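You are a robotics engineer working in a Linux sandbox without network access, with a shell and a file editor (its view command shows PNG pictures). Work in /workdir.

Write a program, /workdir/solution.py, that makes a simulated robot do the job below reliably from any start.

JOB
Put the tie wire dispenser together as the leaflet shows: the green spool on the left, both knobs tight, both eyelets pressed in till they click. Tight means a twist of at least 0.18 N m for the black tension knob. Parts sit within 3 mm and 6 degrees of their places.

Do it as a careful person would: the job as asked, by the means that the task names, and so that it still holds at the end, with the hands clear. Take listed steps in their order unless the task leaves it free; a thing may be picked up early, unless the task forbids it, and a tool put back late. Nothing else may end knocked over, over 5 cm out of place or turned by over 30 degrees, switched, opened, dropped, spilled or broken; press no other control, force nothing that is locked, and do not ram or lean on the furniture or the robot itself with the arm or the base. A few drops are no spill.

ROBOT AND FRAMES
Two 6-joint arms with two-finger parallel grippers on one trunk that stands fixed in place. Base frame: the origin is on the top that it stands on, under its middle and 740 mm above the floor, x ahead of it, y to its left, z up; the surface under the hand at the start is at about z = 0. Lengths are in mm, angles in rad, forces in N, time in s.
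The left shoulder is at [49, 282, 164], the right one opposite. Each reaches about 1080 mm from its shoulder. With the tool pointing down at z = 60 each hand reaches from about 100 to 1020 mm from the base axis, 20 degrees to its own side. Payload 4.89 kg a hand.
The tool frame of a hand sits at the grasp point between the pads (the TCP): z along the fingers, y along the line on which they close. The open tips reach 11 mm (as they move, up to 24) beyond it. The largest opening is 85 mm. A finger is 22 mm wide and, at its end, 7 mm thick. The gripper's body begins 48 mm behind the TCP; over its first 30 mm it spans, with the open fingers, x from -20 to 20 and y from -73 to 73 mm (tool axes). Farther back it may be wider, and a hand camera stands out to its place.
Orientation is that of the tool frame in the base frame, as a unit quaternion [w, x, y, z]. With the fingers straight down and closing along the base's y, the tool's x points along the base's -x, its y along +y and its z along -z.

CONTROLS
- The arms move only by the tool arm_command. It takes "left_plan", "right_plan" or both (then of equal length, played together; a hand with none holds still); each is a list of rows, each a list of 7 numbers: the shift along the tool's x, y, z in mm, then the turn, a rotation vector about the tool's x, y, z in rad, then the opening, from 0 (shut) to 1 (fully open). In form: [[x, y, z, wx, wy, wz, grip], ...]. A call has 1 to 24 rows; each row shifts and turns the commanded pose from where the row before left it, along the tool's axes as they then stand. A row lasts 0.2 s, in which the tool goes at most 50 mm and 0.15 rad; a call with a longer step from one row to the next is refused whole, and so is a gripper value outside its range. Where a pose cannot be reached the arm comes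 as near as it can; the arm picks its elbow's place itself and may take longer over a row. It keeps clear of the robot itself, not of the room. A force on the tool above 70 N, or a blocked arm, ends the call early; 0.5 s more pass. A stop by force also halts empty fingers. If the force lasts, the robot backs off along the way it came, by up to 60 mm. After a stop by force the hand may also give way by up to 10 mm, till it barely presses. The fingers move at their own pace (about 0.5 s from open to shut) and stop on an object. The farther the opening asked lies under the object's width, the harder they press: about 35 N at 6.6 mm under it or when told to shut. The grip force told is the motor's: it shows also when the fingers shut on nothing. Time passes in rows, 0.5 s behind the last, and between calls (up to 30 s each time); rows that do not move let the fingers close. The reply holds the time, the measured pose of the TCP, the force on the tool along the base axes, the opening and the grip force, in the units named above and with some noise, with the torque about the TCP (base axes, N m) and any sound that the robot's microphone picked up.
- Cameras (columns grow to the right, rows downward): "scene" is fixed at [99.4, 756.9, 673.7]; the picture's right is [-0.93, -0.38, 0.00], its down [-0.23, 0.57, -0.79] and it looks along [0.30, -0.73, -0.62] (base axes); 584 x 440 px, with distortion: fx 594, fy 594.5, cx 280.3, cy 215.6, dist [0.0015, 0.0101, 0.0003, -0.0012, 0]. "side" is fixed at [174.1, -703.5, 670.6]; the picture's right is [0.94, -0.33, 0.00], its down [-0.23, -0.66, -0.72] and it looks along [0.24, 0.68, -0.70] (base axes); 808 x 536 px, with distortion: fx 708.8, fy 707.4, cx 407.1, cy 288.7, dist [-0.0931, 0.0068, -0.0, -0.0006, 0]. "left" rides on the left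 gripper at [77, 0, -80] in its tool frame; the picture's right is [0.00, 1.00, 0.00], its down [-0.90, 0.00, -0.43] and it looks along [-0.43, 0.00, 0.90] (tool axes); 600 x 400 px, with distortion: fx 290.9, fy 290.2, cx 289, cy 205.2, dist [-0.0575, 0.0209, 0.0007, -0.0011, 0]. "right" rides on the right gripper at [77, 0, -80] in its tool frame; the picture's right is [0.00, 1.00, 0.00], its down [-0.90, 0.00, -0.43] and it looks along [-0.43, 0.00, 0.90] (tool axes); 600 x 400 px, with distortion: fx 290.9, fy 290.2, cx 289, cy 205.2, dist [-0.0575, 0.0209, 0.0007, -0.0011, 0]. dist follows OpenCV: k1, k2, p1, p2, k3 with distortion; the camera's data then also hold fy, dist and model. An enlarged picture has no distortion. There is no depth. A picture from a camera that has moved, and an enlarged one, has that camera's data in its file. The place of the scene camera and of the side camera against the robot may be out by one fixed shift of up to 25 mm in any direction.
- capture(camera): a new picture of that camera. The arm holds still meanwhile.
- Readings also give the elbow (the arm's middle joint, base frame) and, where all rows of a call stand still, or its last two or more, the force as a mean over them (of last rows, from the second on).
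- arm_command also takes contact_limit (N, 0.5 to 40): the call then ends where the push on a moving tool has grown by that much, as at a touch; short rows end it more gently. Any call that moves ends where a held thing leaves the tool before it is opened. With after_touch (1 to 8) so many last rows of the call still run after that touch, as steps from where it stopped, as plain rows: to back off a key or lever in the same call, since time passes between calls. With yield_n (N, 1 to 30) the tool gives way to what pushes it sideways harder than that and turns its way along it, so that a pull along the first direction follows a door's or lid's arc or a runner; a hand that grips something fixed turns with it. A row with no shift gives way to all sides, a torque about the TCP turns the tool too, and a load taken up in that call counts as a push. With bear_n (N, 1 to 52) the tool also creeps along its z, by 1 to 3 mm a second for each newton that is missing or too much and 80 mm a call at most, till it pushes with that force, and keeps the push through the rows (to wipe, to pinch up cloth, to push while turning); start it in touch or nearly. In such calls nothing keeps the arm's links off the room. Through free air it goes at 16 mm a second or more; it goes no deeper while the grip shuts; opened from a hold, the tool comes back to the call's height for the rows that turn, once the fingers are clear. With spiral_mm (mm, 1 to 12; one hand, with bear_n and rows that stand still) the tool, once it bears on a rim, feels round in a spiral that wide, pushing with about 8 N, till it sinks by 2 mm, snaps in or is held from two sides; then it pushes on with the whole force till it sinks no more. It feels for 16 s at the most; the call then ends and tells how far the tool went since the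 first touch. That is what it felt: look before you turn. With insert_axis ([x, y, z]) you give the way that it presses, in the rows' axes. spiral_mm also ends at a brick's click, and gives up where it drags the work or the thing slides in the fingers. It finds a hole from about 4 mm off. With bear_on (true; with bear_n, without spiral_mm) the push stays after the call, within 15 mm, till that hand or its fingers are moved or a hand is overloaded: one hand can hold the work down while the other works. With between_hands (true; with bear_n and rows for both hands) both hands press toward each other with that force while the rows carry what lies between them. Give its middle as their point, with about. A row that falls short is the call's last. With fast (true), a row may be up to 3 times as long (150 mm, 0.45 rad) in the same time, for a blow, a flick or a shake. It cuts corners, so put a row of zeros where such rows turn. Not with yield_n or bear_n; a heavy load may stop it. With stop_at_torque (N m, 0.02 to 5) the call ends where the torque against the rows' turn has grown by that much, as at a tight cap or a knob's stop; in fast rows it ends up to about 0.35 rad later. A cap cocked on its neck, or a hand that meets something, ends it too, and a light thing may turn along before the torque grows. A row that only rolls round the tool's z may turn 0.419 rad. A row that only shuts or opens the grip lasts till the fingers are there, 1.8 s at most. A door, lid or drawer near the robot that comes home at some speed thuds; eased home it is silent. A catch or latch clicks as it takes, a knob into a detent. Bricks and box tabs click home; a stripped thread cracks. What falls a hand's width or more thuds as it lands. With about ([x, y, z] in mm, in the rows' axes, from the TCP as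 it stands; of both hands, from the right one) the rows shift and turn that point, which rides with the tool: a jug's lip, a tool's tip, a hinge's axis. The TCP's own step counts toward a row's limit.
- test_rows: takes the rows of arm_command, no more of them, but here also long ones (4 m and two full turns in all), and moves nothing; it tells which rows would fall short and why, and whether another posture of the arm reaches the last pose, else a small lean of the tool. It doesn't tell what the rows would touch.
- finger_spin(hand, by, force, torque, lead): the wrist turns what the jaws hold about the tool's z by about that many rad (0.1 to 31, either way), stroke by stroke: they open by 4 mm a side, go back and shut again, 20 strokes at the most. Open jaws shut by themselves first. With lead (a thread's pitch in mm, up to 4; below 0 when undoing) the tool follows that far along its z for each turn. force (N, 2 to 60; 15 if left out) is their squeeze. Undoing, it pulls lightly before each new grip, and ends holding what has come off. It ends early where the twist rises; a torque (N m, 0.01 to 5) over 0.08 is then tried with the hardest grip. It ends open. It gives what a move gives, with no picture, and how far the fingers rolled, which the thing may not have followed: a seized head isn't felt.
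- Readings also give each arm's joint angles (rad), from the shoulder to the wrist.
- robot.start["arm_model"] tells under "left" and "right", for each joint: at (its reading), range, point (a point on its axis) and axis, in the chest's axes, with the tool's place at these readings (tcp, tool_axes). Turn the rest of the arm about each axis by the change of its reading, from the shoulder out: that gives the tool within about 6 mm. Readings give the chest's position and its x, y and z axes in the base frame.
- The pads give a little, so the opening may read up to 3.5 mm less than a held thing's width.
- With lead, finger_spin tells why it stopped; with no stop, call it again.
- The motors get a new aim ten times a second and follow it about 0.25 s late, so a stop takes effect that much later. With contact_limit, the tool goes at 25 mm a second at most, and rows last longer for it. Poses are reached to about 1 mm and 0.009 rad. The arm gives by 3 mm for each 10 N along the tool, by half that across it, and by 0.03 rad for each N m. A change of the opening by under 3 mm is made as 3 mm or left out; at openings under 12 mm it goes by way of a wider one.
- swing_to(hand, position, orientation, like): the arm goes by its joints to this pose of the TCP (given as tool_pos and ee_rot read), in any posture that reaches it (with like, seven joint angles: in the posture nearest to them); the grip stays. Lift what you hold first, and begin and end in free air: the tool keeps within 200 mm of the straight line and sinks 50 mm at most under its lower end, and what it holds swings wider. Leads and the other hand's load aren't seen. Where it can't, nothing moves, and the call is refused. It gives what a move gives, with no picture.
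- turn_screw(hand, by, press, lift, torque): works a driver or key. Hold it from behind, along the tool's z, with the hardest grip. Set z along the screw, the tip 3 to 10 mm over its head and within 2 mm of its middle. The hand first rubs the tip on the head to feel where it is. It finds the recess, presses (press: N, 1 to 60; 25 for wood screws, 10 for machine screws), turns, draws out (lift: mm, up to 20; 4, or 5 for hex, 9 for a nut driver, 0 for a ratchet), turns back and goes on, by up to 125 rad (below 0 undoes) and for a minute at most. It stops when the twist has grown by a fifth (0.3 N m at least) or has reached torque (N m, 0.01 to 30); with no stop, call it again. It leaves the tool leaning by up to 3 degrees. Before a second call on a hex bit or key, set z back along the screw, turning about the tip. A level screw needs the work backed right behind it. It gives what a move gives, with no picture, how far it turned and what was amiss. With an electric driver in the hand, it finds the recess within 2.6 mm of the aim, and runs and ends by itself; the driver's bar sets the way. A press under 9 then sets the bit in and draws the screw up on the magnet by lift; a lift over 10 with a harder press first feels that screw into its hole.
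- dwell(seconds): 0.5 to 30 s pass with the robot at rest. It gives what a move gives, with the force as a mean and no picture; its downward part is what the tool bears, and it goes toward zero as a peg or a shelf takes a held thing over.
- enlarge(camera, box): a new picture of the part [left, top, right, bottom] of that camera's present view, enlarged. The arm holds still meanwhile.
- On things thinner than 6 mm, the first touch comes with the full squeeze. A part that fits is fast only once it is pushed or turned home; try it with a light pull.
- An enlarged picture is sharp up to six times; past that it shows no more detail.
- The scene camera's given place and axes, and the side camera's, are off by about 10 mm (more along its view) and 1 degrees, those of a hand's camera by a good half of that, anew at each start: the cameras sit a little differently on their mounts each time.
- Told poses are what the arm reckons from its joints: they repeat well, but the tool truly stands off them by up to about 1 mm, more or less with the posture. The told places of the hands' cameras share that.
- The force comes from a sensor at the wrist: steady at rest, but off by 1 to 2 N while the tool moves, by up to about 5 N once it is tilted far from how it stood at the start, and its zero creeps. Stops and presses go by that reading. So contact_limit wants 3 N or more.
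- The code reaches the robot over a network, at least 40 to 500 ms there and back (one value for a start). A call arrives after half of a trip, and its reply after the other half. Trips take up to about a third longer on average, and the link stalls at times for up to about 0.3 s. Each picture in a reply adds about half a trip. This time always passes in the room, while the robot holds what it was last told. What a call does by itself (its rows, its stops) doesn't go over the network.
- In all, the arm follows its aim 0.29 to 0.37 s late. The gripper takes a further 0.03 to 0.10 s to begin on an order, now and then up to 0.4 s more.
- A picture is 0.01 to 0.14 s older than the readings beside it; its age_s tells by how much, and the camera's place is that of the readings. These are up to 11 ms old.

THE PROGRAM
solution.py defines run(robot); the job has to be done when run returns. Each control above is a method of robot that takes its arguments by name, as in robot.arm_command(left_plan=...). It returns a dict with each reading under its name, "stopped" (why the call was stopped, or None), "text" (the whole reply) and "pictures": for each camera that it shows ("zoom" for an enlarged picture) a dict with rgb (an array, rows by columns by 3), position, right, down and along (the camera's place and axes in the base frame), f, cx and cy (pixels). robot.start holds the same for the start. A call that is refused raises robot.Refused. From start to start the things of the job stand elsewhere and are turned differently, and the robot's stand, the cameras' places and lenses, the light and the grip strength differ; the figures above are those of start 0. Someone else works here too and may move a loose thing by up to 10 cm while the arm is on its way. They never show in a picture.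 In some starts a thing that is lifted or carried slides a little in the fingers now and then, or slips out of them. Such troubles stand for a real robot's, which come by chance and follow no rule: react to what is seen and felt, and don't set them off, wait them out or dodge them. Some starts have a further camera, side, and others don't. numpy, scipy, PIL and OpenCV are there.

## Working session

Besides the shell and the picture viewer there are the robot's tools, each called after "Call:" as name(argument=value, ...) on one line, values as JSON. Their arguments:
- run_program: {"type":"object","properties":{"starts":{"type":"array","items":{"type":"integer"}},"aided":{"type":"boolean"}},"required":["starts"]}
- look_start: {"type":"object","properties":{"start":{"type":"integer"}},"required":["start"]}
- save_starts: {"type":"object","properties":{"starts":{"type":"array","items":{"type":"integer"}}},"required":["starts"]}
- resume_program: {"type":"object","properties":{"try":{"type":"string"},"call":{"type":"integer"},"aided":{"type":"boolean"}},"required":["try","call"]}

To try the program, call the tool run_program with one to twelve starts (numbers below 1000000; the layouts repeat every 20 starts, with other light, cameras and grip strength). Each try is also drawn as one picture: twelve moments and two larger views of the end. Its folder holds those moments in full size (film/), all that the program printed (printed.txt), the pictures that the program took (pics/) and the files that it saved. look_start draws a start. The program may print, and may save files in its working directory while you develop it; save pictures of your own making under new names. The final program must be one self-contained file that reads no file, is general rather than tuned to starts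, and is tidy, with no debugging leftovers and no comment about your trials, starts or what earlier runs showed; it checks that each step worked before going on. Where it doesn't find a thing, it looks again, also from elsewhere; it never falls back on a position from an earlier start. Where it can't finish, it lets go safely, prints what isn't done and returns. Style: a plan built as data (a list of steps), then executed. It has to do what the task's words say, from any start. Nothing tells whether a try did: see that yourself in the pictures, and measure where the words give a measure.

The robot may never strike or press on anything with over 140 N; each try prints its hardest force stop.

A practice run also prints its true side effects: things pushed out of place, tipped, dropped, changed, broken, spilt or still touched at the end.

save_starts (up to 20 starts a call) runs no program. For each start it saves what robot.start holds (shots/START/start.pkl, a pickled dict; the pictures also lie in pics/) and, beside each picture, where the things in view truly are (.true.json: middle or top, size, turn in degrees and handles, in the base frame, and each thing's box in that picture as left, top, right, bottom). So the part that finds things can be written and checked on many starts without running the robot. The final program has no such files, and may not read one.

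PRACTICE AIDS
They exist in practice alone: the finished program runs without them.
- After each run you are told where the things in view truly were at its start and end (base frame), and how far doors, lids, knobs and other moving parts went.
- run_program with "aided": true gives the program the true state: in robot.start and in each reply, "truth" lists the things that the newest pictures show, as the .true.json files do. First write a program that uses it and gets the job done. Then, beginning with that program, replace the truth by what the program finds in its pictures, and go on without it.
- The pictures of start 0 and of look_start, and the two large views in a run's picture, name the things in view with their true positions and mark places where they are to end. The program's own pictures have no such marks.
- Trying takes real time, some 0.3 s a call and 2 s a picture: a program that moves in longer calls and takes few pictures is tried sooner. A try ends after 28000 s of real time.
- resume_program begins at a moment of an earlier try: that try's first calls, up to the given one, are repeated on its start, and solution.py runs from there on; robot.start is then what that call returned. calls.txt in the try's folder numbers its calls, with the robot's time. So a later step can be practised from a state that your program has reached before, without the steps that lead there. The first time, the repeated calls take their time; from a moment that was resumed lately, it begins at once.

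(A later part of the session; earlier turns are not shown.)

```bash
cd /workdir && ls && wc -l src/*.py && cat mk.sh && cat src/45_planning.py
```

```text
dev
lst.py
mk.sh
mont.py
pics
runs
shots
solution.py
src
start0
v
    12 src/00_head.py
   143 src/10_geometry.py
   137 src/20_parts.py
   211 src/30_vision.py
   265 src/35_finding.py
   142 src/40_arm.py
   275 src/45_planning.py
   186 src/50_robot.py
   201 src/55_bench.py
   378 src/60_job.py
    62 src/70_plan.py
  2012 total
#!/bin/sh
cd /workdir; cat src/*.py "$@" > solution.py; python -c "import solution" && wc -l solution.py


# ---------------------------------------------------------------------------
# Choosing grips and poses
# ---------------------------------------------------------------------------
MAX_LEAN = np.radians(62)       # of the tool from straight down
APPROACH = 60.0                 # from where the hand takes its last look to where it grips
YAWS = np.arange(24) * np.pi / 12
NEXT_FACE = {"bottom": "side", "side": "top"}


@dataclass(frozen=True, eq=False)
class Grip:
    """A way to hold a part: from which face, tilted by how much about the closing line, and the part in the tool."""
    face: str
    tilt: float
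    width: float
    held: Pose
    cost: float

    def tool(self, part_pose):
        return part_pose @ self.held.inverse()


@dataclass(eq=False)
class Goal:
    """Poses, any of which will do for a part; how high over them it comes free, and how far it may be dropped."""
    poses: list
    entry: float
    drop: float
    roll: float = None      # of the wrist, if one is wished


OTHER_HAND, ELSEWHERE = Goal([], 0, 0), Goal([], 0, 0)


@dataclass(eq=False)
class Placing:
    """A pose chosen from a goal, and how high over it the part is let go."""
    pose: Pose
    drop: float
    cost: float


@dataclass(eq=False)
class Pick:
    """How a hand takes a part, and where it brings it."""
    hand: object
    part: Thing
    grip: Grip
    opening: float
    goal: Goal
    cost: float


def grips_across(face, frame, width, height, tilt, sideways, depths, cost=0.0):
    """Grips, the best first, on a body whose height runs along the frame's z and whose width along its y."""
    axes = downward(0, tilt).T
    touching = np.linspace(-height / 2, height / 2, 41)[:, None] * axes[:, 2]
    errors = np.array([(0.7, 0, 0), (-0.7, 0, 0), (0, 0, 0.7)])[:, None]
    grips = []
    for x, depth in itertools.product(sideways, depths):
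        points = touching + [x, 0, -depth] + errors
        on_pad = (np.abs(points[..., 0]) < PAD_HALF) & (points[..., 2] < 0) & (points[..., 2] > -PAD_LENGTH)
        cover = on_pad.mean(1).min() * height
        if cover > max(3.8, 0.3 * height):
            reach = depth + cover * abs(np.cos(tilt)) / 2
            thinness = max(0, 1 - cover / min(0.8 * height, 26)) + 0.4 * max(0, 1 - reach / 6)
            grips.append(Grip(face, tilt, width, Pose([x, 0, tip(width) - depth], axes) @ frame.inverse(),
                              cost + 3 * thinness + 0.02 * abs(x) + 0.005 * depth))
    return sorted(grips, key=lambda grip: grip.cost)


@lru_cache(None)
def grip_families(kind):
    """All grips on a kind of part, grouped by how the part is turned in the tool."""
    if kind is BRIDGE:
        faces = [("top", 0, 22, 8), ("side", 1, 8, 22), ("side", -1, 8, 22), ("bottom", 2, 22, 8)]
        families = [grips_across(face, Pose([0, station, 0], rot(Y_AXIS * quarters * np.pi / 2) @ rot(UP * np.pi / 2)),
                                 width, height, tilt, [0], (8, 6, 4, 2.5, 1, -1), (station / 40) ** 2)
                    for face, quarters, width, height in faces for station in (0, -25, 25, -45, 45)
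                    for tilt in np.radians([0, -20, 20, -40, 40])]
    else:
        flush = kind.height / 2 - 1.5
        families = [grips_across("top", Pose(), kind.width, kind.height, np.radians(degrees),
                                 (0, -4, 4, -6.5, 6.5, -8.5, 8.5) if degrees else [0],
                                 (12, 7, 2, -4, -9) if kind.shape is SPOOL else
                                 flush + np.array([0, -1, -2, -3] + [1.5, 3, 5] * (degrees != 0)))
                    for degrees in range(-165, 181, 15) if abs(degrees) <= 90 or not kind.reversible]
    return [family for family in families if family]


def same_placements(part, skew=0.0):
    """Poses that the part's symmetry makes one and the same; for a round part, a choice of them turned by skew."""
    if part.kind is BRIDGE:
        return [part.pose @ Pose(R=rot(UP * yaw)) for yaw in (0, np.pi)]
    axis = part.pose.z
    bearing = np.arctan2(axis[1], axis[0]) if axis[2] < 0.995 else 0
    axes = turn_onto(UP, axis) @ rot(UP * (bearing + skew))
    flips = (0, np.pi) if part.kind.reversible else (0,)
    return [Pose(part.pose.p, axes @ rot(Y_AXIS * flip) @ rot(UP * yaw)) for flip in flips for yaw in YAWS]


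def awkwardness(arm, tool, roll=0.0):
    """A cost for how the arm stands at this pose; infinite where it can't."""
    lean = np.arccos(np.clip(-tool.z[2], -1, 1))
    q = arm.joints(tool) if lean < MAX_LEAN else None
    if q is None:
        return np.inf
    cramped = 8 * max(0, q[2] - 2.65) + 6 * max(0, 0.9 - q[2]) + 3 * max(0, abs(q[0]) - 1.1)
    return 1.5 * lean ** 2 + 0.08 * (q[5] - roll) ** 2 + cramped


def cheapest(options, work_out):
    """The cheapest result of work_out over (least cost, *arguments) options, trying as few as it can."""
    best = None
    for least, *arguments in sorted(options, key=lambda option: option[0]):
        if least > (best.cost - 0.05 if best else 1e3):
            break
        result = work_out(least, *arguments)
        if result and (best is None or result.cost < best.cost):
            best = result
    return best


def plan_placing(space, grip, goal):
    """The best way to bring a part, so held, straight down to the goal; None if there is none."""
    def slack(pose, rise):
        tool = grip.tool(pose).shifted(UP * rise)
        return min(space.slack(tool, opening) for opening in (grip.width, grip.width + 14))

    def work_out(cost, pose):
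        if any(slack(pose, rise) < 0 for rise in np.linspace(goal.drop, goal.entry + 30, 4)):
            return None
        return Placing(pose, goal.drop, cost + 0.15 * max(0, 6 - slack(pose, goal.drop + 6)))

    weight = 1 if goal.roll is None else 5
    best = cheapest([(weight * awkwardness(space.arm, grip.tool(pose), goal.roll or 0), pose) for pose in goal.poses],
                    work_out)
    while best and best.drop > 0 and slack(best.pose, max(best.drop - 3, 0)) >= 0:
        best.drop = max(best.drop - 3, 0)
    return best


def fingertip_gaps(space, tools, openings, spread):
    """For each pose of the tool, the least gap of its fingertips if they come down that far off to any side."""
    tips = np.vstack([shape.points[shape.points[:, 2] > tip(opening) - 7]
                      for opening in openings for shape in [fingers(round(opening))]])
    points = np.array([tool.world(tips) for tool in tools])[:, None]
    points = points + spread * np.array([X_AXIS, -X_AXIS, Y_AXIS, -Y_AXIS])[:, None]
    return np.min([thing.distance(points, 5).min((1, 2)) for thing in space.things
                   if thing.distance(tools[0].p[None], 90)[0] < 90] + [np.full(len(tools), 5)], axis=0)


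def clear_grips(space, part, family):
    """Grips of a family for which there is room, the best first, with the opening to come in with and the cost."""
    tools = [grip.tool(part.pose) for grip in family]
    if space.slack(tools[0].shifted(-tools[0].z * 20), family[0].width, None, 0.05) < -12:
        return
    options, failures = [], 0
    for play, spread, cost in ((18, 5, 0), (14, 1.5, 0.8), (8, 0.5, 2)):
        opening = family[0].width + play
        gaps = fingertip_gaps(space, tools, (family[0].width, opening), spread)
        options += [(grip.cost + cost, grip, tool, opening)
                    for grip, tool, gap in zip(family, tools, gaps) if gap >= FINGER_MARGIN]
    for cost, grip, tool, opening in sorted(options, key=lambda option: option[0]):
        if (min(body.gap(part, 3) for body in hand_at(tool, opening)) > 2.5 and space.slack(tool, grip.width) >= 0
                and all(space.slack(tool.shifted(-tool.z * back), opening) >= 0 for back in (0, 20, 40, APPROACH))
                and space.slack(tool.shifted(UP * 40), grip.width) >= 0):
            yield grip, opening, cost
        elif (failures := failures + 1) == 6:
            return


def plan_pick(spaces, part, goals_for):
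    """The best way for one of the hands to take the part; None if there is none.

    spaces gives each hand's space and cost; goals_for(grip) where a grip could bring the part, and at what cost.
    """
    @lru_cache(None)
    def can_reach(hand, grip, goal):
        if goal is OTHER_HAND:
            return passing_grip(grip)
        return goal is ELSEWHERE or plan_placing(spaces[hand][0], grip, goal)

    def work_out(least, hand, family, pose, goal):
        for grip, opening, cost in itertools.islice(clear_grips(spaces[hand][0], part.moved(pose), family), 8):
            if can_reach(hand, grip, goal):
                return Pick(hand, part.moved(pose), grip, opening, goal, least - family[0].cost + cost)
        return None

    def options(skew):
        for family, pose in itertools.product(grip_families(part.kind), same_placements(part, skew)):
            for hand, (space, hand_cost) in spaces.items():
                least = hand_cost + family[0].cost + awkwardness(space.arm, family[0].tool(pose))
                yield from ((least + cost, hand, family, pose, goal) for goal, cost in goals_for(family[0]))

    return next(filter(None, (cheapest(options(skew), work_out) for skew in (0, 0.09, -0.09))), None)


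def lies_open(space, part):
    """Whether the hand could come at a round part, so placed, from within 45 degrees of its axis."""
    axis = part.pose.z
    for axis in (axis, -axis) if part.kind.reversible else (axis,):
        yaw, lean = np.arctan2(axis[1], axis[0]), np.clip(angle(axis, UP) - np.pi / 4, 0, MAX_LEAN)
        for axes in (downward(yaw, lean), downward(yaw + np.pi, -lean)):
            tool = Pose(part.pose.p, axes)
            if all(space.slack(tool.shifted(-tool.z * back), part.kind.width) > 5 for back in (50, APPROACH + 30)):
                return True
    return False


def passing_grip(giving):
    """The grip in which the other hand can take the bridge over, with the bridge in that hand; None if none."""
    giver = hand_at(giving.held.inverse(), giving.width + 12)
    options = []
    for family in grip_families(BRIDGE):
        if family[0].tilt == 0 and family[0].face == NEXT_FACE.get(giving.face):
            for yaw in (0, np.pi):
                grip = replace(family[0], held=family[0].held @ Pose(R=rot(UP * yaw)))
                tool = grip.held.inverse()
                if all(a.gap(b, 8) > 6 for back in (0, 30) for opening in (grip.width, grip.width + 18)
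                       for a in hand_at(tool.shifted(-tool.z * back), opening) for b in giver):
                    options.append(grip)
    return min(options, key=lambda grip: grip.cost, default=None)


def plan_passing(giver_space, taker_space, giving, taking):
    """A pose in the air at which both hands can hold the bridge; None if there is none."""
    level = turn_onto(unit(giving.held.inverse().z + taking.held.inverse().z), -UP)
    poses = [Pose([x, y, 250], rot(UP * yaw) @ level) for x in (300, 370) for y in (-150, 0, 150) for yaw in YAWS]

    def work_out(least, pose):
        given, taken = giving.tool(pose), taking.tool(pose)
        load = part_at(BRIDGE, giving.held)
        giver_balls = giver_space.arm.chain(giver_space.arm.joints(given))[1]
        shared = Space(taker_space.arm, taker_space.things, giver_balls)
        if all(giver_space.slack(given.shifted(-given.z * back), 40, load) >= TRAVEL_SLACK
               and shared.slack(taken.shifted(-taken.z * back), 40) >= 5 for back in (0, APPROACH + 20)):
            return Placing(pose, 0, least)
        return None

    def cost(pose):
        """Lowest where each hand comes from its own side."""
        return sum(awkwardness(space.arm, grip.tool(pose)) + 2 * space.arm.side * grip.tool(pose).z[1]
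                   for space, grip in ((giver_space, giving), (taker_space, taking)))

    return cheapest([(cost(pose), pose) for pose in poses], work_out)


def aimed(point, distance, axes):
    """The pose of the tool, with these axes, whose camera looks at the point from that distance."""
    return Pose(point - axes @ (CAMERA.p + CAMERA.z * distance), axes)


def plan_look(space, present, target, distance, earlier):
    """A nearby pose from which the camera sees the target, and from another side than in the earlier views."""
    def work_out(cost, tool):
        eye = tool.world(CAMERA.p)
        if space.slack(tool, MAX_OPENING) < TRAVEL_SLACK:
            return None
        hidden = np.any([thing.hides(target.points, eye, -2) for thing in space.things], axis=0).mean()
        return Placing(tool, 0, cost + 8 * hidden)

    point, now = target.pose.p, space.arm.joints(present, 0.1)
    options = []
    for yaw, pitch, farther in itertools.product(YAWS[::2], (-0.25, 0, 0.25, CAMERA_PITCH, 0.7), (0, 90)):
        tool = aimed(point, distance + farther, downward(yaw, pitch))
        q = space.arm.joints(tool)
        parallax = min([angle(tool.R @ CAMERA.z, point - view.camera.p) for view in earlier] + [0.58])
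        if q is not None and parallax > 0.2:
            options.append((np.abs(q - (q if now is None else now)).sum() + awkwardness(space.arm, tool)
                            + farther / 30 + 25 * (0.58 - parallax), tool))
    best = cheapest(options, work_out)
    return best and best.pose
```

```bash
cd /workdir && cat src/60_job.py src/70_plan.py
```

```text
# ---------------------------------------------------------------------------
# Handling the parts
# ---------------------------------------------------------------------------
THREAD_PITCH = 1.25
WOUND_BACK, STROKE = -2.8, 5.6      # the wrist's roll before a stroke, and the length of one
FREE_STROKES = 5                    # that a started knob takes before it may begin to bear
BEARING, ENOUGH, TIGHT = 0.11, 0.22, 0.32   # N m: where it begins to bear, the least that counts, and the aim


@dataclass(frozen=True, eq=False)
class Seat:
    """A part's place in the foot's frame, and how the part goes in."""
    kind: Kind
    pose: Pose
    entry: float            # how high over it the part comes free
    drop: float = 0.0       # how high over it the part may be let go
    proud: float = 2.5      # how high over it the part may stand, till a later step brings it home
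    guide: Thing = Thing(FOOT, Pose())      # what it is aimed by

    def has(self, part, foot):
        """Whether the part is on this seat."""
        pose = foot.pose.inverse() @ part.pose
        offset = pose.p - self.pose.p
        square = abs(pose.R[1, 1]) > 0.995 or self.kind is not BRIDGE
        return norm(offset[:2]) < 2.8 and -2.5 < offset[2] < self.proud and pose.z[2] > 0.985 and square


class Fitter(Bench):
    """Fetches the parts and fits them."""

    def __init__(self, robot):
        super().__init__(robot)
        self.last_hand = self.hands[1]
        self.pending = None     # a seat that a part is on its way to, but hasn't been seen on

    # ----- where a part may go

    def seat_goal(self, seat):
        poses = [pose for pose in same_placements(part_at(seat.kind, self.foot.pose @ seat.pose)) if pose.z[2] > 0]
        return Goal(poses, seat.entry, seat.drop, roll=WOUND_BACK if seat.kind is KNOB else None)

    def free_spots(self, side, without=None):
        """Points on the bare board, the roomiest and handiest for that side first."""
        spots = self.board.pose.world([(x, y, 0) for x in range(-100, 101, 20) for y in range(-380, 381, 20)])
        room = np.min([thing.distance(spots + 25 * UP) for thing in self.things(self.hands[0], without)
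                       if thing not in (self.board, self.table)], axis=0)
        bumps = Thing(Shape(boxes=BOARD.boxes[1:].reshape(-1, 6)), self.board.pose).distance(spots)
        cost = 0.003 * norm(spots[:, :2] - [370, side * 220]) - np.minimum(room, 95) / 30 - np.minimum(bumps, 45) / 12
        cost += 10 * (norm(np.abs(spots[:, :2]) - np.abs(SHOULDER[:2])) < 290)
        return spots[np.argsort(cost)]

    def staging_goal(self, part, tilts, drop):
        """A goal on the board for a part that is to be gripped anew, with its axis tilted by one of these angles."""
        spot, poses = self.free_spots(np.sign(part.pose.p[1]), part)[0], []
        for axes in (rot(Y_AXIS * tilt) for tilt in tilts):
            middle = spot - UP * np.min(part.shape.points @ axes[2])
            poses += [Pose(middle, rot(UP * yaw) @ axes) for yaw in YAWS]
        return Goal(poses, 0, drop)

    def as_held(self, hand):
        """A goal on the board for the held part, tilted as it is now."""
        part, spot = hand.bodies()[2], self.free_spots(hand.arm.side)[0]
        middle = spot + UP * (part.pose.p[2] - part.points[:, 2].min())
        return Goal([Pose(middle, rot(UP * yaw) @ part.pose.R) for yaw in YAWS], 0, 12)

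    def plan_fetch(self, part, seat, goal, usual):
        """The best way to take the part toward its goal, if need be by way of another grip."""
        standing = self.staging_goal(part, [0], 1.5)
        lying = {tilt: self.staging_goal(part, [tilt, -tilt], 12) for tilt in np.radians([75, 90, 105, 120])}

        def goals_for(grip):
            tilt = abs(grip.tilt)
            if part.kind is BRIDGE:
                return [(goal, 2 * tilt)] if grip.face == "top" else [(OTHER_HAND, 3 if grip.face == "side" else 6)]
            goals = [(ELSEWHERE, 14)]
            if tilt <= (MAX_LEAN if seat.drop > 2 else 0):
                goals.append((goal, 0.4 * (tilt > 0) + 1.5 * tilt ** 2))
            if tilt < MAX_LEAN:
                goals.append((standing, 3 + 2 * tilt ** 2 + 4 * (tilt == 0)))
            elif part.pose.z[2] < -0.3:
                goals += [(spot, 6 + 2 * (tilt - end) ** 2 + 12 * (end - 1.5) ** 2)
                          for end, spot in lying.items() if tilt - end < MAX_LEAN]
            return goals

        spaces = {hand: (self.space(hand, part, alone=True), 0 if hand is usual else 1.5) for hand in self.hands}
        pick = plan_pick(spaces, part, goals_for)
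        if pick is None:
            self.loose.append(self.loose.pop(self.loose.index(part)))
            self.barred.clear()
            raise Mishap(f"there is no room to grip the {part.kind.name}")
        return pick

    # ----- fetching

    def fetch(self, seat):
        """Gets a part for the seat into a hand, held so that it can be fitted; gives that hand."""
        goal = self.seat_goal(seat)
        for _ in range(4):
            if not any(part.kind is seat.kind for part in self.loose):
                self.search([seat.kind])
            part = next((part for part in self.loose if part.kind is seat.kind), None)
            if part is None:
                raise Mishap(f"no {seat.kind.name} is to be seen")
            usual = self.hands[int(part.pose.p[1] < 0)]
            part = self.inspect(usual, part)
            pick = replanning(self.pick_up, part, seat, goal, usual)
            hand = pick.hand
            if pick.goal is goal:
                return hand
            if pick.goal is OTHER_HAND:
                return self.pass_bridge(hand)
            self.set_down(hand, self.as_held(hand) if pick.goal is ELSEWHERE else pick.goal)
        raise Mishap(f"the {seat.kind.name} can't be had in a fit grip")

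    def pick_up(self, part, seat, goal, usual):
        pick = self.plan_fetch(part, seat, goal, usual)
        hand = self.last_hand = pick.hand
        self.park(self.other(hand))
        self.grasp(hand, pick.part, pick.grip, pick.opening, part)
        self.loose.remove(part)
        hand.lift(25)
        return pick

    def grasp(self, hand, part, grip, opening, known_as=None):
        """Comes near, takes a last look, and closes the fingers on the part."""
        kind, tool = part.kind, grip.tool(part.pose)
        self.travel(hand, tool.shifted(-tool.z * APPROACH), opening, [tool])
        view = self.look(hand, part.pose.p, 2.2 * kind.shape.radius + 20, known_as)
        if kind is BRIDGE:
            depth, axes = (30, np.eye(3)) if known_as else (0, tool.R)
            seen = refit(part, view, 12, (0, 0, depth, FIXED, FIXED, 0), axes, np.linspace(-0.12, 0.12, 13))
        else:
            seen = refit(part, view, 6, (0, 0, 30, FIXED, FIXED, FIXED))
        if view.match(seen) < 0.45:
            raise Mishap(f"the {kind.name} has been moved")
        tool = grip.tool(seen.pose)
        hand.move(tool.shifted(-tool.z * (14 + kind.height)))
        short = hand.touch(tool)
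        if short > 2.5 or not hand.take(kind, grip):
            hand.open_to(opening)
            hand.move(tool.shifted(-tool.z * APPROACH))
            self.barred.append((hand, tool))
            raise Mishap(f"the fingers missed the {kind.name}")

    def set_down(self, hand, goal):
        """Puts the held part down at the goal on the board, and notes it there."""
        spaces = [self.space(each, alone=True) for each in self.hands]
        handy = [pose for pose in goal.poses if any(lies_open(space, part_at(hand.kind, pose)) for space in spaces)]
        if plan_placing(self.space(hand), hand.grip, replace(goal, poses=handy)):
            goal = replace(goal, poses=handy)
        placing = replanning(self.hover, hand, goal)
        with suppress(Mishap):
            self.measure_load(hand)
        hand.touch(hand.grip.tool(placing.pose).shifted(-UP * 8), 5)
        self.loose.insert(0, hand.bodies()[2])
        self.let_go(hand, 40)

    def let_go(self, hand, rise):
        hand.open_to(hand.width + 12)
        hand.rise(rise)

    def pass_bridge(self, giver):
        """Passes the bridge from hand to hand till one has it from the top; gives that hand."""
        while giver.grip.face != "top":
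            taker, taking = self.other(giver), passing_grip(giver.grip)
            meeting = taking and plan_passing(self.space(giver, alone=True), self.space(taker, alone=True),
                                              giver.grip, taking)
            if not meeting:
                raise Mishap("the hands can't meet over the bridge")
            self.travel(giver, giver.grip.tool(meeting.pose))
            self.measure_load(giver)
            self.grasp(taker, giver.bodies()[2], taking, taking.width + 18)
            giver.open_to(giver.width + 12)
            for hand in (giver, taker):
                hand.move(hand.aim.shifted(-hand.aim.z * (APPROACH + 20)))
            self.park(giver)
            giver = self.last_hand = taker
        return giver

    # ----- bringing a part to its seat

    def measure_load(self, hand):
        """Sees how the part sits in the fingers; gives the angle by which that differs from what was thought."""
        held = hand.bodies()[2]
        view = self.look(hand, held.pose.p, 2.2 * held.shape.radius + 14)
        seen = fit_held(held, view)
        if seen is None:
            raise Mishap(f"the {hand.kind.name} can't be made out in the fingers")
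        before, hand.grip = hand.grip, replace(hand.grip, held=view.tool.inverse() @ seen.pose)
        return before.held.gap(hand.grip.held)[1]

    def hover(self, hand, goal):
        """Carries the held part over the goal, a little to the side so as not to hide it; gives the placing."""
        space = self.space(hand)
        placing = plan_placing(space, hand.grip, goal)
        if placing is None:
            raise Mishap(f"there is no room to put the {hand.kind.name} down so held")
        tool = hand.grip.tool(placing.pose)
        if hand.kind is BRIDGE:
            aside = self.foot.pose.R @ [-90, 0, 30]
        else:
            aside = unit(np.cross(tool.R[:, 1], UP))
            aside *= -np.sign(aside @ tool.R[:, 0]) * (hand.kind.width / 2 + 10)
        shares = (1, 0.6, 0) if goal.entry else (0,)
        poses = [tool.shifted(aside * share + UP * (goal.entry + rise)) for share in shares for rise in (16, 30, 45)]
        self.travel(hand, max(poses, key=lambda pose: min(space.slack(pose, hand.width, hand.load), 6)))
        return placing

    def carry(self, hand, goal):
        """Carries the held part over the goal and measures it there, till it sits as planned for; gives the placing."""
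        for _ in range(3):
            placing = replanning(self.hover, hand, goal)
            if self.measure_load(hand) < 0.12:
                break
        return placing

    def measure_dispenser(self, hand, seat):
        """The foot's frame, as the thing that takes this seat's part shows it from where the hand is."""
        expected = seat.guide.moved(hand.foot.pose @ seat.guide.pose)
        middle = hand.foot.pose.world((seat.pose.p + seat.guide.pose.p) / 2)
        span = 260 if seat.kind is BRIDGE else min(170, 5 * expected.shape.radius)
        view = self.look(hand, middle, span, screens=hand.bodies()[2:])
        view.screens = [screen for screen in view.screens if screen.distance(expected.points).max() > 2]
        seen = refit(expected, view, 6, (0, 0, 10, FIXED, FIXED, 0))
        if view.match(seen) < 0.27:
            raise Mishap("the dispenser can't be made out")
        if view.match(seen) > 0.55 and seen.shape is FOOT:
            hand.foot = seen
        return seen.pose @ seat.guide.pose.inverse()

    def put_in(self, hand, seat):
        """Lowers the held part into its seat, as far as it goes freely or may be dropped from."""
        goal, hand.clicked = self.seat_goal(seat), False
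        for attempt in range(3):
            placing = self.carry(hand, goal)
            frame = self.measure_dispenser(hand, seat)
            tool = hand.grip.tool(frame @ self.foot.pose.inverse() @ placing.pose)
            above = tool.shifted(UP * (seat.entry + 4))
            hand.move(above.shifted(UP * max(hand.pose.p[2] - above.p[2], 0)))
            hand.move(above)
            highest = tool.p[2] + seat.drop + seat.proud
            hand.touch(tool.shifted(UP * (placing.drop or -2)), 8 if seat.kind.shape is SPOOL else 5.5)
            if attempt and hand.pose.p[2] > highest:
                hand.command([hand.row()] * 2, bear_n=9, spiral_mm=3, insert_axis=list(map(float, -UP @ tool.R)))
            if hand.pose.p[2] <= highest:
                return
            hand.lift(above.p[2] + 10 - hand.pose.p[2])
        raise Mishap(f"the {seat.kind.name} doesn't go in")

    def start_thread(self, hand):
        """Turns a knob that rests on its stud, and makes sure by a light pull that the thread has taken."""
        idle = hand.reading("ft_force") * [1, 1, 0]
        while hand.roll < STROKE + WOUND_BACK - 1:
            turn = min(1.6, STROKE + WOUND_BACK - hand.roll)
            if hand.command([hand.ease(idle)] + [hand.row(turn=-UP @ hand.aim.R * turn / 4)] * 4, bear_n=4.5):
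                raise Mishap("the knob can't be turned")
        hand.command([hand.ease(idle), hand.row(UP @ hand.aim.R * 3.5)] + [hand.row()] * 3)
        if hand.reading("ft_force")[2] > -2.5:
            hand.lift(20)
            raise Mishap("the knob's thread hasn't taken")
        hand.command([hand.row(-UP @ hand.aim.R * 2)])

    def find_seated(self, hand, seat):
        """The seat's part as a look shows it; it is a mishap if it doesn't sit right."""
        expected = part_at(seat.kind, hand.foot.pose @ seat.pose.shifted(UP * (seat.proud - 2.5) / 2))
        view = self.look(hand, expected.pose.p, 2.2 * seat.kind.shape.radius + 30)
        view.screens = [screen for screen in view.screens if norm(screen.pose.p - expected.pose.p) > 5]
        seen = refit(expected, view, 6, (2, 2, 0, FIXED, FIXED, 0))
        if view.match(seen) < 0.45 or not seat.has(seen, hand.foot):
            raise Mishap(f"the {seat.kind.name} doesn't seem to sit right")
        return seen

    def stand_over(self, seat):
        """Brings an open hand upright over a filled seat; gives it, and the tool's pose with the TCP at the seat."""
        hand = self.last_hand
        self.park(self.other(hand))
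        tool = Pose(hand.foot.pose.world(seat.pose.p), downward())
        tool = tool @ Pose(R=rot(UP * (hand.roll - hand.arm.joints(tool)[5])))
        self.travel(hand, tool.shifted(UP * 75), seat.kind.width + 12)
        return hand, Pose([*self.find_seated(hand, seat).pose.p[:2], tool.p[2]], tool.R)

    def wind_back(self, hand, point):
        """Opens the fingers round a knob at the point and rolls the wrist back; gives the twist read at rest."""
        hand.opening, turn = KNOB.width + 12, WOUND_BACK - hand.roll
        count = int(abs(turn) / ROW_ROLL) + 1
        hand.command([hand.row(), hand.row(hand.aim.local(point))]
                     + [hand.row(turn=UP * turn / count)] * count + [hand.row()] * 2)
        return hand.reading("ft_torque")[2]

    def draw_tight(self, hand, point):
        """Turns a knob that bears by small steps, with the hardest grip; tells whether two twists show it tight."""
        idle, twists = self.wind_back(hand, point), [0]
        hand.open_to(0)
        for _ in range(20):
            hand.command([hand.row(turn=UP * 0.06)] + [hand.row()] * 2)
            twists.append(hand.reading("ft_torque")[2] - idle)
            confirmed = sorted(twists)[-2]
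            if confirmed >= TIGHT or twists[-1] > 1.4 * TIGHT:
                break
        return confirmed >= ENOUGH

    # ----- the actions of the plan

    def place(self, seat):
        """Fetches a part and puts it on its seat, unless it has got there already."""
        if seat not in self.filled:
            hand, self.pending = self.fetch(seat), seat
            self.put_in(hand, seat)
            if seat.kind is KNOB:
                self.start_thread(hand)
            self.let_go(hand, seat.entry + 45)
            self.find_seated(hand, seat)
            self.pending = None
            self.filled.append(seat)

    def tighten(self, seat):
        """Runs a started knob down, stroke by stroke, and draws it tight."""
        hand, tool = self.stand_over(seat)
        tool = tool.shifted(UP * (tip(KNOB.width) - 2.5))
        hand.move(tool.shifted(UP * 22))
        if hand.touch(tool) > 3:
            raise Mishap("the fingers don't pass the knob")
        for stroke in range(12):
            rate = 0.4 if stroke < FREE_STROKES else 0.14
            self.wind_back(hand, tool.p)
            hand.opening = KNOB.width - 5
            rows = [hand.row(UP * rate * THREAD_PITCH / (2 * np.pi), UP * rate)] * min(int(STROKE / rate), MAX_ROWS - 1)
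            bears = hand.command([hand.row()] + rows, stop_at_torque=BEARING)
            if abs(hand.width - KNOB.width) > 3:
                raise Mishap("the fingers don't find the knob")
            if bears and self.draw_tight(hand, tool.p):
                return self.let_go(hand, 45)
        raise Mishap("the knob doesn't get tight")

    def press_home(self, seat):
        """Presses an eyelet with the shut fingertips till it clicks."""
        hand, tool = self.stand_over(seat)
        hand.open_to(0)
        tool = tool.shifted(UP * (EYELET.height / 2 + tip(0)))
        for force in (24, 32, 40):
            hand.move(tool.shifted(UP * 6))
            if hand.touch(tool.shifted(-UP * 3), 4) > 7.5:
                raise Mishap("the eyelet stands too high to be pressed")
            hand.command([hand.row()] * 8, bear_n=force)
            hand.move(tool.shifted(UP * 10), 5)
            if hand.clicked:
                return hand.move(tool.shifted(UP * 50))
        raise Mishap("the eyelet doesn't click")

    def clear_hands(self):
        """Takes both hands up and away, each to its own side."""
        self.overlook(0)

    # ----- after a mishap

    def recover(self):
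        """Draws both hands back, lays down what they still hold, and sees whether a part let go is on its seat."""
        for hand in self.hands:
            if not hand.holds():
                hand.open_to(hand.width + 10 if hand.width > 3 else 0)
            elif self.pending:
                hand.lift(self.pending.entry + 10)
            climb = self.space(hand).climb(hand.aim, 200, hand.width, hand.load)
            hand.follow(climb or straight(hand.aim, hand.aim.shifted(UP * 30), 15))
        for hand in self.hands:
            if hand.grip:
                self.park(self.other(hand))
                self.set_down(hand, self.as_held(hand))
                self.pending = None
        if self.pending:
            seat, hand, self.pending = self.pending, self.last_hand, None
            self.loose.insert(0, part_at(seat.kind, hand.foot.pose @ seat.pose.shifted(UP * seat.entry / 3)))
            with suppress(Mishap):
                if seat.has(self.inspect(hand, self.loose[0]), hand.foot):
                    del self.loose[0]
                    self.filled.append(seat)


# ---------------------------------------------------------------------------
# The plan
# ---------------------------------------------------------------------------
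SIDES = (("left", 1), ("right", -1))
ATTEMPTS = 8


@dataclass(frozen=True)
class Step:
    name: str
    action: object
    seat: Seat = None


def on_spindle(kind, side, height, drop):
    return Seat(kind, Pose([SPINDLE_X, side * SPINDLE_Y, height]), SPINDLE_TOP + kind.stand - height, drop)


def build_plan():
    """The leaflet's steps, in its order."""
    bridge = Seat(BRIDGE, Pose([SOCKET_X, 0, 70]), 15, guide=Thing(SOCKETS, Pose()))
    plan = [Step("look the bench over", Fitter.survey)]
    plan += [Step(f"{name} brake pad", Fitter.place, on_spindle(PAD, side, 20.5, 39)) for name, side in SIDES]
    plan += [Step("green spool on the left", Fitter.place, on_spindle(GREEN_SPOOL, 1, 50, 6)),
             Step("bare spool on the right", Fitter.place, on_spindle(BARE_SPOOL, -1, 50, 6))]
    collars = {side: on_spindle(COLLAR, side, 81, 6) for _, side in SIDES}
    plan += [Step(f"{name} thrust collar", Fitter.place, collars[side]) for name, side in SIDES]
    for name, side in SIDES:
        knob = replace(on_spindle(KNOB, side, 97.5, 0), proud=10.5, guide=part_at(COLLAR, collars[side].pose))
        plan += [Step(f"{name} knob started", Fitter.place, knob), Step(f"{name} knob tight", Fitter.tighten, knob)]
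    plan += [Step("guide bridge", Fitter.place, bridge)]
    for name, side in SIDES:
        eyelet = Seat(EYELET, Pose([SOCKET_X, side * EYELET_HOLE_Y, 79]), 7, 0, 3.5, part_at(BRIDGE, bridge.pose))
        plan += [Step(f"{name} eyelet set in", Fitter.place, eyelet),
                 Step(f"{name} eyelet clicked home", Fitter.press_home, eyelet)]
    return plan + [Step("hands clear", Fitter.clear_hands)]


def carry_out(fitter, step, troubles):
    """Does a step, taking it up afresh after each mishap; tells whether it got done."""
    for attempt in range(ATTEMPTS):
        try:
            if attempt:
                fitter.recover()
            step.action(fitter, *[step.seat] if step.seat else [])
            return True
        except troubles as trouble:
            print(f"{step.name}: {trouble}")
    return False


def run(robot):
    fitter, plan, troubles = Fitter(robot), build_plan(), (Mishap, robot.Refused)
    for index, step in enumerate(plan):
        if not carry_out(fitter, step, troubles):
            for ending in (Step("let go", Fitter.recover), plan[-1]):
                carry_out(fitter, ending, troubles)
            print("Not done:", ", ".join(step.name for step in plan[index:-1]))
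            return
    print("The dispenser is put together.")
```

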